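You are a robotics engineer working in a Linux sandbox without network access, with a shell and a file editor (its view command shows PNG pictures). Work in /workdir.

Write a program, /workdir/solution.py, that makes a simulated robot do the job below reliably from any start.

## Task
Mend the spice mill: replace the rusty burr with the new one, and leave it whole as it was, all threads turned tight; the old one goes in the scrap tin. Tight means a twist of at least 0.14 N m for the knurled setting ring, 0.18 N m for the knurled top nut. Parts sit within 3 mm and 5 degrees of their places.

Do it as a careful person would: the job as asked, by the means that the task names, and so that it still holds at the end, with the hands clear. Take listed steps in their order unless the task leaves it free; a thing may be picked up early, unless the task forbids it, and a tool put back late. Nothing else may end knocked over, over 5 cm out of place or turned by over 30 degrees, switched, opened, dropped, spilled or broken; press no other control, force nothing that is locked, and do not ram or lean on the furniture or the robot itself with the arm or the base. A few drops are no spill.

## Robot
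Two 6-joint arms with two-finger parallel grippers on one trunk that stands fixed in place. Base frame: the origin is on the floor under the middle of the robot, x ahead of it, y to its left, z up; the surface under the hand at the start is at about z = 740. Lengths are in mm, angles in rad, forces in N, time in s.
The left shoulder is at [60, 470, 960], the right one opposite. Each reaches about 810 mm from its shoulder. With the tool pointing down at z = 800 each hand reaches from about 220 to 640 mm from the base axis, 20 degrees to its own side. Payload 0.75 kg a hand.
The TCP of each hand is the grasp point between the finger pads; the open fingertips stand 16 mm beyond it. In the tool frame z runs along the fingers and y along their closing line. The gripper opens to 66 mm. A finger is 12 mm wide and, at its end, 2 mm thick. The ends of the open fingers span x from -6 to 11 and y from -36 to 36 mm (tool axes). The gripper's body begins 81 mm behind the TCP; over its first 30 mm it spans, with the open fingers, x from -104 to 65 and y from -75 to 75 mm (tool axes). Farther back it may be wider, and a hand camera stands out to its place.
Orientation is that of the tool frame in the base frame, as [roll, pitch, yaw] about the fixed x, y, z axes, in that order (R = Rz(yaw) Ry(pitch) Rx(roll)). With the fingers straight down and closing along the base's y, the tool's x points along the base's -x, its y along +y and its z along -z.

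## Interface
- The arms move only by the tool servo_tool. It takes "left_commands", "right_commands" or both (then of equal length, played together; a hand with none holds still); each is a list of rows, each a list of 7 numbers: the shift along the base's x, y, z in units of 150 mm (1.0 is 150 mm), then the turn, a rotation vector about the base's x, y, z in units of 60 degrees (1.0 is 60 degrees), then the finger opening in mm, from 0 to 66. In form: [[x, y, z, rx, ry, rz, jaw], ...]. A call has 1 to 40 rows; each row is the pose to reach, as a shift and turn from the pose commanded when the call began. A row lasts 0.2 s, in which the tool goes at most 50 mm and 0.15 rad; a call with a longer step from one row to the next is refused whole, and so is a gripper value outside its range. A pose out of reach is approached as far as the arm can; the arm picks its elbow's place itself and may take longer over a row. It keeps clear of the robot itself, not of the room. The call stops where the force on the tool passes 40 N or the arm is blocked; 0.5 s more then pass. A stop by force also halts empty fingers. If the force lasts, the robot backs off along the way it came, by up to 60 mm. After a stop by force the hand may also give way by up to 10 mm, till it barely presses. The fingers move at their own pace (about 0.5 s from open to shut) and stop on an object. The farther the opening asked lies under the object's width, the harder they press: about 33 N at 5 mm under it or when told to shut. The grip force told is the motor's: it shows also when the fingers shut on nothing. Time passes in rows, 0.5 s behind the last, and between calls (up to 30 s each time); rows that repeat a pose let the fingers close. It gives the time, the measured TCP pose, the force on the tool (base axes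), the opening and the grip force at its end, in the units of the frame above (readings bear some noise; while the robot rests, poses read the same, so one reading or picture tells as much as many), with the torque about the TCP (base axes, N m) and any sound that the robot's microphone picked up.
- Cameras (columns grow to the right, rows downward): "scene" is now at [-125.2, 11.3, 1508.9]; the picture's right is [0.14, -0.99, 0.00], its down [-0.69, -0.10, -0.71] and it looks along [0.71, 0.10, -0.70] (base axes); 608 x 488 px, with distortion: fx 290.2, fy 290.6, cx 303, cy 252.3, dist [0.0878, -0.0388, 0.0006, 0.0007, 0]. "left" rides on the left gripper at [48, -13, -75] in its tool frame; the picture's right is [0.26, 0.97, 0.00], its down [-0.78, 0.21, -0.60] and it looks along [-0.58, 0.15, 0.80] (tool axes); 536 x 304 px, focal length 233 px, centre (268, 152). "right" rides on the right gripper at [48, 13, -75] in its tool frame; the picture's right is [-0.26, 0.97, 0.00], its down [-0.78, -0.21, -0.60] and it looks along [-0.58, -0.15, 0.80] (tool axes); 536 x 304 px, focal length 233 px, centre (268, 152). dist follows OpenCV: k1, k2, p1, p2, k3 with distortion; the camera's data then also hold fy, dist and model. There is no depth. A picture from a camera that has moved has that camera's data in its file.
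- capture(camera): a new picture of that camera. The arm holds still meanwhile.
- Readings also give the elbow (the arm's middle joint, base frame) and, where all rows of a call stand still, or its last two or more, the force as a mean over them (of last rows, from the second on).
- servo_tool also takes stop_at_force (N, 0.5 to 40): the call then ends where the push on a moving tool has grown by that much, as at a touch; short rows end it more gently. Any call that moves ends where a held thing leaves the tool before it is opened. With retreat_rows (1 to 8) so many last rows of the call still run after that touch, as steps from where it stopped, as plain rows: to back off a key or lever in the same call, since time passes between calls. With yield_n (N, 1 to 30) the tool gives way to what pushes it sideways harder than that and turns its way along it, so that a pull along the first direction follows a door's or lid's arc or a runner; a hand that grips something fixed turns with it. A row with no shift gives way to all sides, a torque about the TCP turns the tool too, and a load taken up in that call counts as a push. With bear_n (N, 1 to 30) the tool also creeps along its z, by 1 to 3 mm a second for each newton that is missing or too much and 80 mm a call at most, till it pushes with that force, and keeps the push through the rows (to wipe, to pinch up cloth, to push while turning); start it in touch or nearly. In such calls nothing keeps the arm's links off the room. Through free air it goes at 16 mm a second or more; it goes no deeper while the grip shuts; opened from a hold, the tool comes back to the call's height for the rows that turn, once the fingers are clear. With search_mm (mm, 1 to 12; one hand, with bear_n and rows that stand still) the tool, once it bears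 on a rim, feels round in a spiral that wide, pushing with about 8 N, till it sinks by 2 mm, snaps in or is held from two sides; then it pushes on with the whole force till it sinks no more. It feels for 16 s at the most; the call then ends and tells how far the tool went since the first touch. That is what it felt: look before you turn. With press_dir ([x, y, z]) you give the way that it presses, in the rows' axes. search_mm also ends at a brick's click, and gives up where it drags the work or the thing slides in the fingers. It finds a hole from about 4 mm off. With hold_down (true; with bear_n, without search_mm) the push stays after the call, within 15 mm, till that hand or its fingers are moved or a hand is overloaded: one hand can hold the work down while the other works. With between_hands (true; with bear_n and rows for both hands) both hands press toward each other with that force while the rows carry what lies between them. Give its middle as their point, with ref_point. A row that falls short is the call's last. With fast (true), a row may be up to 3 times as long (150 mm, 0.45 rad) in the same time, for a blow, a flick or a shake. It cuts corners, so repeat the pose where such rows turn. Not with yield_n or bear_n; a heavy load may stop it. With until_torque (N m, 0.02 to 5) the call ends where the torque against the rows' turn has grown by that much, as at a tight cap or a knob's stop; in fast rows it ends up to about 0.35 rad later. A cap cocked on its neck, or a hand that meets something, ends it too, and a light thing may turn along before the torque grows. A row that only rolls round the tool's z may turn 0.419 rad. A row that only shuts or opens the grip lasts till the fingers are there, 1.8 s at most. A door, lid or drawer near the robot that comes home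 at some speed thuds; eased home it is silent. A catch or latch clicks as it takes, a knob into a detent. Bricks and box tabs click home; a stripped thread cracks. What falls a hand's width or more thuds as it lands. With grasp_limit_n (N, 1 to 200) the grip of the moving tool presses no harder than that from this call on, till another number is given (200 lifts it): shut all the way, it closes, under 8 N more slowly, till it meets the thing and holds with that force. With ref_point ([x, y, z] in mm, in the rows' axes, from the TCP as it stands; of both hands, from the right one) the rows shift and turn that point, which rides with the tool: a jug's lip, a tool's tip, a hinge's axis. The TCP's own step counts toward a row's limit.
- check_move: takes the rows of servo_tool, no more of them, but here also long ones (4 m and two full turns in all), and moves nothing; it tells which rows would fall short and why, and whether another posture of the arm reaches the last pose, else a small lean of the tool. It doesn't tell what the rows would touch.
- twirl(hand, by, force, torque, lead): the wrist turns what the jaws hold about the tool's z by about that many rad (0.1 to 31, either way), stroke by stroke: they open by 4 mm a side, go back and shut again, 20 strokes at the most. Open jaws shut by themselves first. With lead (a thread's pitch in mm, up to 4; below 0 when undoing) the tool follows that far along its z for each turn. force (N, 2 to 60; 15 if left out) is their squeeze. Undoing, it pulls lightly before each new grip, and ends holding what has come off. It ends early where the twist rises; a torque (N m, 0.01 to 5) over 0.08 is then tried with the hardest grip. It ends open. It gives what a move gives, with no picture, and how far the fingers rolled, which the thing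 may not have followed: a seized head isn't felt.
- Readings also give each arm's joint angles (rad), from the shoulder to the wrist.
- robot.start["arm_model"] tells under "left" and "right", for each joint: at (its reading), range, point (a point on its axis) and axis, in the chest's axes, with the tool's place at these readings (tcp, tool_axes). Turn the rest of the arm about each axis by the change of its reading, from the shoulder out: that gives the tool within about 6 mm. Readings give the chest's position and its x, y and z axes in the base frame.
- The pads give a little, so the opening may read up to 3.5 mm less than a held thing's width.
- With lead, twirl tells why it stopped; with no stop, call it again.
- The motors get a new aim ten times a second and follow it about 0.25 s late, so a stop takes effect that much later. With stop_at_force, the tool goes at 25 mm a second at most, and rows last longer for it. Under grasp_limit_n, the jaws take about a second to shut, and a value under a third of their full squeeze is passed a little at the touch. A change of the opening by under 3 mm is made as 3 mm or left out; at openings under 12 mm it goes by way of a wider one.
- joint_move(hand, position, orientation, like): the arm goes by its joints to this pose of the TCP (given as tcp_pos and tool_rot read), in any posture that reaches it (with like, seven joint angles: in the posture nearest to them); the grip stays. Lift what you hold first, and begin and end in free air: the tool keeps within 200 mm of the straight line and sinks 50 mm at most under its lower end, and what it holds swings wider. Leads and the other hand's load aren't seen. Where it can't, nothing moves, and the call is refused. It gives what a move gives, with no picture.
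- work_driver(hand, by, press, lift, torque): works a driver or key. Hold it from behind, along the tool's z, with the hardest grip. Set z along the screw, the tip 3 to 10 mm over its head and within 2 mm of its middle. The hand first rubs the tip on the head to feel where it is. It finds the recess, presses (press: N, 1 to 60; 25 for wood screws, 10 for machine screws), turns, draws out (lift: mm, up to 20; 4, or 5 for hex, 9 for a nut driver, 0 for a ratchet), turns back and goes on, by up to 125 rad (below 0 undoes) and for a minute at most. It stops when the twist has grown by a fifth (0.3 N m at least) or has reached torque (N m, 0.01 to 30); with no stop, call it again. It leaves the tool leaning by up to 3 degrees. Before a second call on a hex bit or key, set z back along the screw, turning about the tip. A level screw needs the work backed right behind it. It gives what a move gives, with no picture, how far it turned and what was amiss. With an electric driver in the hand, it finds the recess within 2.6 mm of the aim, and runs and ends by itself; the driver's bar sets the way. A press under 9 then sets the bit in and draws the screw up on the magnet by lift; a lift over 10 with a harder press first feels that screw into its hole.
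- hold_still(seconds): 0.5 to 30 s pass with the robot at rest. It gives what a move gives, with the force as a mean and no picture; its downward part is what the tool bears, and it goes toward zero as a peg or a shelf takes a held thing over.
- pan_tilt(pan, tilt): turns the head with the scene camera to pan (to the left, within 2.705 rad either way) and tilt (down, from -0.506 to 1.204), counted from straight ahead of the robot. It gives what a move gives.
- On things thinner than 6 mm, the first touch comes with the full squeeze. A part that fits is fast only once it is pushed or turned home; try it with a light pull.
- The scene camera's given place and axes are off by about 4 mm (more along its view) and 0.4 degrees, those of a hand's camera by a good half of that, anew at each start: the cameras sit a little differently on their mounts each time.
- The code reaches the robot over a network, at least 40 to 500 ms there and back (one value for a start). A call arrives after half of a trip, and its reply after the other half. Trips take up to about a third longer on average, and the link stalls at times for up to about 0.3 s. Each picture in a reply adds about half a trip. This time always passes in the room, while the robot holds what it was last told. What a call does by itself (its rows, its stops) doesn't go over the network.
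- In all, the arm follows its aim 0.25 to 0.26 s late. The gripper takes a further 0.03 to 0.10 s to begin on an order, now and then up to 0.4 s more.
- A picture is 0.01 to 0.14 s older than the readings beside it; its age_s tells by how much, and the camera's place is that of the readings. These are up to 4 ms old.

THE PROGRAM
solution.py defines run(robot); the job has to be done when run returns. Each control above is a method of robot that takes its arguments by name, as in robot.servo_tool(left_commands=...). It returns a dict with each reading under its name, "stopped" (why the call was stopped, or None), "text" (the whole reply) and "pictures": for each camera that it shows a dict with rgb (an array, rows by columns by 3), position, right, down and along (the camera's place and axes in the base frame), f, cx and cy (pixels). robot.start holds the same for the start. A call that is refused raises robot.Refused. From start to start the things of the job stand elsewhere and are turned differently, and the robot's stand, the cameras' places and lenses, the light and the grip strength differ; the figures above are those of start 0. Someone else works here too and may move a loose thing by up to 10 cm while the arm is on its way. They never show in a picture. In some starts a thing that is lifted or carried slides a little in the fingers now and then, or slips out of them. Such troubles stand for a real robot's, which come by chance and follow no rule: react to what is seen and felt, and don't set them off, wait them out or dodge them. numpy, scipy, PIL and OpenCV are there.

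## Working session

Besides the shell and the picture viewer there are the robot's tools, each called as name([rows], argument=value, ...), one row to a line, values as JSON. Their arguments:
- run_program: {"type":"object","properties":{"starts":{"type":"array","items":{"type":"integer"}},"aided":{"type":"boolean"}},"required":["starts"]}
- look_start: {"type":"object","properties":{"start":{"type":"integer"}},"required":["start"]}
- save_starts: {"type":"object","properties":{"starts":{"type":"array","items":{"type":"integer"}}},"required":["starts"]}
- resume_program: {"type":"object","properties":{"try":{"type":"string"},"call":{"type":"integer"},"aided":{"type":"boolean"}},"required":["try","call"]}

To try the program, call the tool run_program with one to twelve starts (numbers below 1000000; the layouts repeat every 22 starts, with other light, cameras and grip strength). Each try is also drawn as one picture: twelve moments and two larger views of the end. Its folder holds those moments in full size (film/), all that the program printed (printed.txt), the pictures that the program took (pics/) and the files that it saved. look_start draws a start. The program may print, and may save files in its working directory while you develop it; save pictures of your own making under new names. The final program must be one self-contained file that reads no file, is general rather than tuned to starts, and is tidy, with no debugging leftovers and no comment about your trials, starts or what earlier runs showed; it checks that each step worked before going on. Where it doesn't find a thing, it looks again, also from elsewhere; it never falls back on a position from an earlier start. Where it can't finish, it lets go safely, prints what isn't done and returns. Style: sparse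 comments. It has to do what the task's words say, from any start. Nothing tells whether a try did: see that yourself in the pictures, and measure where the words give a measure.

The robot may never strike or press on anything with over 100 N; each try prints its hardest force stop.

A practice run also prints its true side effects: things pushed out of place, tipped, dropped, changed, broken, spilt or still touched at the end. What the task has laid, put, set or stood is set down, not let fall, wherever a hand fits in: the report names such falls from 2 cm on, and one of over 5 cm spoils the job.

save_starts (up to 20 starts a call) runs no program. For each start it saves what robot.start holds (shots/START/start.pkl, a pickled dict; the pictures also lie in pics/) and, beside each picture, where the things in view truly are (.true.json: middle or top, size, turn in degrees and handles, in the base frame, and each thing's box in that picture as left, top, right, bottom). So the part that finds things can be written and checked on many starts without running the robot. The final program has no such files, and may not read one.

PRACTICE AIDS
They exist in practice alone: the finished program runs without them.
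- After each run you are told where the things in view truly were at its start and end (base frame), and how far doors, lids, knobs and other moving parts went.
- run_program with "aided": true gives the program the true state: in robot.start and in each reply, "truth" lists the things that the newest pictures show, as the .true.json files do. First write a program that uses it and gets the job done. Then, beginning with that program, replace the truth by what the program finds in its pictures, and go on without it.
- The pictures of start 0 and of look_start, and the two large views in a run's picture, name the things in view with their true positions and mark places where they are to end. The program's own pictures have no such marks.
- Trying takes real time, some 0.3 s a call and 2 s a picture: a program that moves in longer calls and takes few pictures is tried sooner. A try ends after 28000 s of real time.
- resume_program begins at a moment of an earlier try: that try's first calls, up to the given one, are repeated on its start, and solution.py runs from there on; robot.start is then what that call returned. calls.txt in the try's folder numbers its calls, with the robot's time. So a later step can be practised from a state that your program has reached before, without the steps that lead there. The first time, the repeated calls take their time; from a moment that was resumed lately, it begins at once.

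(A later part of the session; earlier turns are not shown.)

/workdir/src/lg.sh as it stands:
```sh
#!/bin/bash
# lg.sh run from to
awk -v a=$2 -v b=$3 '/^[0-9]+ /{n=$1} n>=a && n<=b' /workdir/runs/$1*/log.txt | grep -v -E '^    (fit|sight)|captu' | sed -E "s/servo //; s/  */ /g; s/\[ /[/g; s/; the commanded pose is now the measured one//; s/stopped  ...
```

```bash
cd /workdir; src/lg.sh 020_start2 340 500 200 | grep -v "shut miss" | head -150
```

```text
== step 12
341 533.4 l 11 p [295.1 281. 958.9] j6 0.15 F [1.4 -2.1 0.3] Tz 0.0 o 66.0
342 534.3 l 1 p [294.5 281.1 945.9] j6 0.08 F [0.3 -0.4 0.6] Tz 0.05 o 66.0
344 536.2 l 5 p [361.9 224.3 801.4] j6 0.15 F [-1.1 1.3 0.5] Tz -0.05 o 66.0
345 537.1 l 1 p [361.8 224.3 795.5] j6 0.08 F [-0.6 -1. 1.3] Tz 0.01 o 66.0
347 539.2 l 3 p [372.9 215.8 793.2] j6 0.14 F [-2. 0.9 0. ] Tz -0.06 o 54.1
348 540.2 l 2 p [372.9 217.3 758.4] j6 0.07 F [-0.8 0. 2.6] Tz 0.01 o 54.1
349 541.5 l 3 p [373.3 217.7 758.6] j6 0.07 F [-1. 0.9 -0.4] Tz 0.03 o 54.1
350 542.7 l 2 p [373.2 217.8 758.6] j6 0.07 F [0.2 0.4 0. ] Tz -0.02 o 34.2
351 544.8 l 7 p [372.1 219. 956.6] j6 0.13 F [-0.6 0.4 -2.2] Tz -0.02 o 34.2
352 545.6 l 1 p [372.7 218.9 959.2] j6 0.20 F [1.2 -0.3 -1.6] Tz 0.01 o 34.2
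353 550.7 l 22 p [555.3 232.1 958.8] j6 2.74 F [-4.2 2.2 -1.5] Tz -0.04 o 34.2
355 552.4 l 2 p [556.9 230.9 932.1] j6 2.75 F [-0.1 -1.1 0.6] Tz -0.05 o 34.2
356 553.6 l 3 p [556.5 231.3 934.2] j6 2.75 F [-0.3 1. -2.3] Tz 0.0 o 34.2
357 554.8 l 3 p [557.4 231.1 934.4] j6 2.75 F [1.6 -0.4 -0.5] Tz -0.03 o 34.2
358 556.0 l 3 p [555.6 231.8 919.3] j6 2.75 F [1.2 -1.6 -0.5] Tz 0.04 o 34.2
359 557.3 l 3 p [556.1 231.3 909.5] j6 2.75 F [-0.2 -0.3 0.7] Tz -0.01 o 34.2
360 558.3 l 2 p [555.7 231.2 899.8] j6 2.75 F [1.4 -0.8 10.8] Tz 0.0 o 34.2
361 562.8 l 19 p [556.2 232. 898. ] j6 -2.69 F [-2. 2.1 10.4] Tz 0.06 o 34.2
362 563.8 l 2 p [555.7 232. 898.4] j6 -2.70 F [1.2 -0.5 -12.8] Tz 0.0 o 34.2
363 564.6 l 1 p [556.1 232.1 898.1] j6 -2.70 F [1.2 -0.3 9.2] Tz 0.01 o 34.2
364 565.9 l 2 p [556.4 232.1 897.7] j6 -2.70 F [1.4 -0.1 -0.5] Tz 0.01 o 54.1
365 569.5 l 15 p [556.8 230.6 899.7] j6 2.69 F [1.5 -1.2 0.2] Tz -0.03 o 54.1
366 570.7 l 3 p [555.9 232.1 899.2] j6 2.75 F [2.9 -0.7 -0.2] Tz -0.02 o 54.1
367 572.0 l 3 p [555.8 232.3 905.3] j6 2.75 F [3.6 -2.6 0.2] Tz 0.01 o 54.1
368 573.2 l 3 p [554.8 233. 901.5] j6 2.75 F [-0.5 -0.5 -0.3] Tz 0.0 o 54.1
369 575.0 l 2 p [554.2 232.4 901.4] j6 2.75 F [0. -0.7 -0.4] Tz -0.03 o 35.0
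370 581.0 l 19 UT p [554.1 232. 900. ] j6 -2.69 F [-0.6 0.8 -0.1] Tz 0.02 o 35.0
371 582.2 l 2 p [555.4 231.6 899.9] j6 -2.69 F [0. -0.2 -0.2] Tz -0.01 o 54.1
372 585.9 l 15 p [553.5 231.2 898.5] j6 2.69 F [2.4 -0.9 -0.8] Tz -0.01 o 54.1
373 587.1 l 3 p [554. 233. 897.9] j6 2.76 F [-1.4 1.1 -1.3] Tz -0.03 o 54.1
374 588.3 l 3 p [554.9 232.9 902.1] j6 2.76 F [3.3 -1.5 -0.2] Tz 0.0 o 54.1
375 589.6 l 3 p [553.6 233.6 898.6] j6 2.75 F [-2.9 2.5 1. ] Tz 0.0 o 54.1
376 591.3 l 2 p [553.4 233.5 898.4] j6 2.75 F [2.3 -1.2 4.1] Tz 0.05 o 34.9
377 595.9 l 19 UT p [553. 232.2 897.1] j6 -2.69 F [2.8 -1.1 0. ] Tz 0.07 o 34.7
378 597.1 l 2 p [553.2 232.1 896.7] j6 -2.69 F [1.2 -1. -0.6] Tz 0.01 o 53.7
379 600.7 l 15 p [552.8 232.4 896.5] j6 2.69 F [1.5 -1.1 -0.5] Tz -0.03 o 53.7
380 602.0 l 3 p [554.1 233.1 896.7] j6 2.75 F [1.5 -1.1 -0.8] Tz -0.03 o 53.7
381 603.8 l 2 p [553.9 233.1 897. ] j6 2.75 F [-1.1 0.8 0.4] Tz 0.01 o 34.7
382 607.0 l 19 UT p [555.1 232. 896.5] j6 0.51 F [0.8 0.9 1.2] Tz -0.1 o 34.2 STOP9: the torque grew by the amount asked
383 607.9 anchor p [555. 232. 896.6] j6 0.51 F [0.5 -0.8 -1.7] Tz -0.08 o 34.2
384 608.7 l 1 p [554.9 232. 896.7] j6 0.41 F [-0.4 0.9 -6.7] Tz 0.18 o 34.2
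385 609.5 l 1 p [555.2 231.9 896.6] j6 0.30 F [2.2 -1. -0.3] Tz 0.25 o 34.2
386 610.5 l 1 p [554.9 231.9 896.7] j6 0.19 F [0.6 -1.8 0. ] Tz 0.3 o 34.2
387 611.7 l 2 p [554.6 233. 896.5] j6 0.19 F [-1.9 0.4 -0.2] Tz 0.01 o 54.2
388 612.7 l 2 p [552.8 234.4 958.5] j6 0.25 F [-3.8 1.9 -0.1] Tz -0.05 o 54.2
389 616.2 l 13 p [548. 249.8 974.2] j6 -1.07 F [4.4 -1.8 1.6] Tz -0.02 o 66.0
391 618.5 l 6 p [545.8 251.4 975.3] j6 1.17 F [-0.2 0.7 -1.2] Tz 0.0 o 66.0
392 619.3 l 1 p [538.3 225.4 978. ] j6 1.18 F [-3.2 2. -1.6] Tz -0.03 o 66.0
== step 13
394 621.6 l 5 p [539.5 224.4 976.2] j6 -0.51 F [-2.8 1.9 -0.2] Tz 0.0 o 66.0
395 623.9 l 8 p [369. 442.9 967.9] j6 -0.52 F [2. 0.1 0.5] Tz 0.02 o 66.0
397 625.9 l 5 p [441.2 393. 821.4] j6 -0.39 F [-1.6 -0.2 0.5] Tz -0.02 o 66.0
399 628.1 l 3 p [454.4 386.8 815.8] j6 -0.31 F [-1.6 0.4 0.3] Tz -0.02 o 41.0
400 629.3 l 3 p [451.9 386.8 761.3] j6 -0.38 F [-0.1 -0.3 0.2] Tz 0.04 o 41.0
401 630.5 l 3 p [451.6 387.6 758. ] j6 -0.38 F [-2.3 1. 1.8] Tz 0.03 o 41.0
402 631.8 l 3 p [454.3 387.3 758.1] j6 -0.38 F [-0.3 0.8 -0.6] Tz 0.0 o 41.0
403 633.0 l 2 p [453.2 387.2 758.1] j6 -0.38 F [-1. 0.3 -0.6] Tz -0.01 o 21.9
404 635.1 l 7 p [454.4 386.5 960.6] j6 -0.32 F [0.5 -0.5 -2. ] Tz -0.02 o 21.9
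405 636.8 l 5 p [552.6 232.7 956.2] j6 -0.51 F [-2.8 1.4 -2.1] Tz 0.02 o 21.9
407 638.5 l 2 p [554.6 234.1 932.4] j6 -0.54 F [0.3 -0.5 0.1] Tz 0.03 o 21.9
408 639.7 l 3 p [553.4 234.5 918.7] j6 -0.54 F [3.1 -3.1 -0.5] Tz 0.0 o 21.9
409 641.0 l 3 p [553.9 234.2 909.8] j6 -0.54 F [-1.1 0. 1. ] Tz -0.03 o 21.9
410 641.8 l 1 p [554.3 234.3 909. ] j6 -0.54 F [-3.5 2.3 11.2] Tz -0.06 o 21.9
411 643.0 l 2 p [554.5 234.4 910.6] j6 -0.54 F [-3.1 2.5 -0.7] Tz 0.01 o 41.0
412 644.1 l 2 p [553.4 234. 956.2] j6 -0.48 F [-3.9 1.4 -0.4] Tz -0.04 o 41.0
413 646.3 l 7 p [549.3 250. 972.4] j6 -1.07 F [3.9 -1.8 1.1] Tz 0.03 o 66.0
415 648.7 l 6 p [548.4 250.6 973.4] j6 1.17 F [1.7 -0.4 -1. ] Tz -0.03 o 66.0
416 649.5 l 1 p [537.2 226.2 975.1] j6 1.19 F [-2.1 1.2 -1.3] Tz -0.02 o 66.0
== step 14
418 652.6 l 9 p [264.9 352.9 957.5] j6 0.17 F [0.8 -0.6 -0.4] Tz 0.06 o 66.0
419 653.5 l 1 p [263.2 353.6 949.1] j6 0.09 F [1.2 -0.9 0.3] Tz 0.02 o 66.0
421 655.3 l 5 p [343.8 308.9 803.8] j6 0.08 F [-1.6 0.9 0.4] Tz 0.02 o 66.0
423 657.4 l 3 p [358.8 299.3 799.1] j6 0.14 F [-2.8 0.9 -0.2] Tz 0.03 o 43.9
424 658.5 l 2 p [358.2 299.8 759.5] j6 0.07 F [0.9 0.3 0. ] Tz 0.06 o 43.9
425 659.7 l 3 p [356.5 301.3 760.1] j6 0.07 F [-1.2 0.9 0.1] Tz -0.01 o 43.9
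426 661.0 l 3 p [357.3 299. 759. ] j6 0.06 F [0.9 0.1 4.9] Tz 0.01 o 43.9
427 662.3 l 3 p [356.2 299.8 759.4] j6 0.06 F [-0.2 -0.6 -1.1] Tz 0.03 o 43.9
428 664.0 l 2 p [356.1 299.8 759.5] j6 0.06 F [-1.2 -0.4 0.6] Tz 0.04 o 24.8
429 666.1 l 7 p [358.7 300.1 959.7] j6 0.12 F [-0.3 -0.2 -2. ] Tz 0.02 o 24.8
430 671.1 l 21 p [554.8 234.1 958.2] j6 2.76 F [-4.1 1.1 -0.3] Tz -0.05 o 24.8
432 672.8 l 2 p [556.5 234.1 934.5] j6 2.76 F [2.3 -1.8 0.8] Tz 0.02 o 24.8
433 674.0 l 3 p [555.4 233.3 933.8] j6 2.76 F [-0.7 1.4 -1.1] Tz 0.01 o 24.8
434 675.5 l 4 p [557.5 233. 928.4] j6 2.76 F [-1. 0.9 10.7] Tz 0.01 o 24.8
435 688.4 l 3 SEARCH p [553.4 232.9 924. ] j6 2.77 F [0.6 -0.1 0.2] Tz 0.02 o 24.7 went: [-4.1, -0.1, -4.8] STOP3: sank
436 689.2 anchor p [553.3 232.9 924. ] j6 2.77 F [-0.3 0.5 -2.6] Tz 0.06 o 24.7
437 690.0 l 1 p [554. 232.7 923.6] j6 2.75 F [-8.7 4.2 2.1] Tz 0.05 o 24.7
438 694.5 l 19 p [553.8 231.7 922.6] j6 -2.69 F [-4.3 1. 7.1] Tz 0.05 o 24.5
439 695.5 l 2 p [553.1 231.6 922.8] j6 -2.69 F [-1. 0. -14.4] Tz 0.05 o 24.5
440 696.4 l 1 p [553.5 231.7 922.4] j6 -2.69 F [-3.4 1.1 2.4] Tz 0.05 o 24.5
441 697.6 l 2 p [553.4 231.7 922.5] j6 -2.69 F [-0.9 -0.4 -0.9] Tz 0.0 o 43.5
442 701.2 l 15 p [554.3 231.5 924.4] j6 2.68 F [2.1 -1.5 0.2] Tz -0.05 o 43.5
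443 702.5 l 3 p [556.1 232.8 923.4] j6 2.76 F [-0.5 -0.3 0.1] Tz -0.04 o 43.5
444 704.2 l 2 p [554.5 231.5 923.7] j6 2.76 F [-3.4 1.1 0.4] Tz -0.01 o 24.8
445 709.2 l 19 UT p [554.8 231.4 923.3] j6 -2.69 F [-2.9 1.1 0.1] Tz 0.07 o 24.5
446 710.4 l 2 p [554.7 231.4 923.4] j6 -2.69 F [-0.3 0.4 -0.6] Tz 0.0 o 43.4
447 714.0 l 15 p [554.8 232.2 923.4] j6 2.69 F [-2.2 0.4 -0.1] Tz -0.04 o 43.4
448 715.3 l 3 p [556.3 231.8 925.9] j6 2.76 F [5.2 -2.7 0. ] Tz -0.03 o 43.4
449 716.6 l 3 p [554.7 233.5 923.2] j6 2.76 F [-1.4 1.7 -0.1] Tz -0.01 o 43.4
450 718.3 l 2 p [553.8 232.7 923.2] j6 2.76 F [2.2 -1.5 1.5] Tz 0.01 o 25.0
451 724.8 l 19 UT p [553.5 231.9 922.2] j6 -2.68 F [0.2 -0.4 0.5] Tz 0.04 o 25.0
452 726.0 l 2 p [553.7 231.9 922.1] j6 -2.69 F [2.2 -0.8 0.1] Tz 0.02 o 44.0
453 729.7 l 15 p [552.4 232.8 921. ] j6 2.69 F [-1.6 0.9 0.9] Tz -0.03 o 44.0
454 730.9 l 3 p [555.4 234.1 922.9] j6 2.75 F [2.1 -1.2 -0.4] Tz 0.0 o 44.0
455 732.1 l 3 p [555.3 233.6 922.8] j6 2.75 F [1.7 -0.5 -0.1] Tz 0.0 o 44.0
456 733.4 l 2 p [554.7 232.1 922.8] j6 2.75 F [-0.2 -0.6 0.5] Tz 0.0 o 24.5
457 737.8 l 19 UT p [554.6 231.8 922.1] j6 -2.69 F [1.6 -0.8 0.8] Tz 0.02 o 24.3
458 739.0 l 2 p [554. 232.2 920.4] j6 -2.69 F [3.3 -1.9 -0.8] Tz -0.03 o 43.4
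459 742.7 l 15 p [553.7 231.8 922.7] j6 2.69 F [-0.9 0.8 -0.4] Tz -0.01 o 43.4
460 744.1 l 3 p [554.2 233. 922.6] j6 2.76 F [-2.9 1.5 -0.5] Tz -0.07 o 43.4
461 745.9 l 2 p [554.2 232.6 923.4] j6 2.76 F [1.3 -1.6 2. ] Tz 0.03 o 24.8
462 752.6 l 19 UT p [553.7 232.1 922.5] j6 -2.69 F [-1.4 0.8 1. ] Tz 0.03 o 24.8
463 753.8 l 2 p [553.9 231.9 921. ] j6 -2.69 F [3.4 -1.7 0.5] Tz 0.03 o 43.9
464 757.6 l 15 p [553.6 232.3 920.8] j6 2.69 F [-0.2 0.4 0.9] Tz -0.03 o 43.9
465 758.9 l 3 p [555.5 232.7 921.2] j6 2.76 F [1.7 0.3 -0.5] Tz 0.01 o 43.9
466 760.1 l 2 p [554.5 231.5 920.8] j6 2.76 F [1.1 -1.5 1.9] Tz 0.02 o 24.8
467 764.9 l 19 UT p [554.7 231.8 920.3] j6 -2.69 F [0. -0.6 0.2] Tz 0.07 o 24.8
468 766.2 l 2 p [553.6 232.3 917.7] j6 -2.69 F [-0.1 -0.1 0.3] Tz 0.0 o 43.9
469 769.8 l 15 p [554.6 231.8 920.7] j6 2.69 F [1.1 -1. 0.3] Tz -0.01 o 43.9
470 771.1 l 3 p [554.2 233.1 920.9] j6 2.76 F [0.8 -0.7 0.7] Tz -0.02 o 43.9
471 772.3 l 2 p [554. 232.6 920.6] j6 2.76 F [1.6 -0.8 -0.1] Tz -0.03 o 24.5
472 778.0 l 19 UT p [553.6 231.5 920.1] j6 -2.23 F [-1.3 -0.5 0.4] Tz -0.18 o 24.5 STOP19: the torque grew by the amount asked
473 778.8 anchor p [553.6 231.5 920.1] j6 -2.23 F [1.8 -0.6 0.1] Tz -0.03 o 24.5
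474 780.0 l 2 p [553.9 231.6 920. ] j6 -2.23 F [2.2 -2.1 1.1] Tz 0.01 o 43.4
475 783.3 l 13 p [553.6 231.8 919.4] j6 2.69 F [2. -0.4 0.5] Tz -0.03 o 43.4
476 784.5 l 3 p [555. 233. 918.1] j6 2.77 F [-0.1 -0.2 0.4] Tz -0.06 o 43.4
477 785.8 l 3 p [553.5 233. 918.4] j6 2.77 F [-0.9 0.4 -1. ] Tz 0.04 o 43.4
478 787.0 l 3 p [555.5 232.7 921.8] j6 2.77 F [3.6 -1.4 0. ] Tz 0.01 o 43.4
479 789.2 l 2 p [553.4 233. 921.4] j6 2.77 F [-2.2 1.6 0.4] Tz -0.03 o 24.8
480 790.0 l 1 p [553.5 233.1 921.4] j6 2.66 F [-1.3 0.9 -0.2] Tz 0.24 o 24.8
481 790.8 l 1 p [553.6 233.2 921.4] j6 2.56 F [-1.6 0.4 -0.3] Tz 0.28 o 24.8
482 791.7 l 1 p [553.8 233.2 921.4] j6 2.45 F [-0.4 -0.3 2.4] Tz 0.3 o 24.8
483 792.5 l 1 p [553.9 233.3 921.4] j6 2.34 F [-1.1 -0.2 -0.4] Tz 0.34 o 24.8
484 793.8 l 2 p [554.1 233.9 921.6] j6 2.34 F [-0.1 -0.9 -0.6] Tz 0.0 o 43.9
485 794.9 l 2 p [553.3 234.5 956.6] j6 2.39 F [-3. 2.1 -0.4] Tz -0.02 o 43.9
486 797.5 l 10 p [555.3 234.6 956.7] j6 -1.05 F [0.3 -0.3 -0.4] Tz 0.05 o 43.9
487 798.7 l 2 p [550.2 252.1 971. ] j6 -1.07 F [4.2 -2. -0.2] Tz 0.04 o 66.0
489 801.3 l 6 p [548.1 252.7 972.3] j6 1.17 F [1.7 -0.9 -0.1] Tz 0.0 o 66.0
490 802.1 l 1 p [538.2 225.5 972.4] j6 1.19 F [-2.9 1.9 -0.6] Tz 0.01 o 66.0
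== step 15
492 804.6 l 6 p [538.7 225.7 973.4] j6 -1.06 F [-2.2 1.6 0.2] Tz 0.02 o 66.0
493 805.4 l 1 p [552.1 254.9 973.6] j6 -1.08 F [-0.1 0.6 -0.4] Tz 0.02 o 66.0
495 807.9 l 6 p [551.1 255. 973.4] j6 1.17 F [2.4 -0.6 -0.4] Tz 0.0 o 66.0
496 808.7 l 1 p [538.1 224.9 973.4] j6 1.18 F [-3.7 1. -1.4] Tz 0.0 o 66.0
498 813.1 l 15 p [338.8 541. 1051.2] j6 0.04 F [1.3 0.3 0.6] Tz -0.01 o 66.0
```

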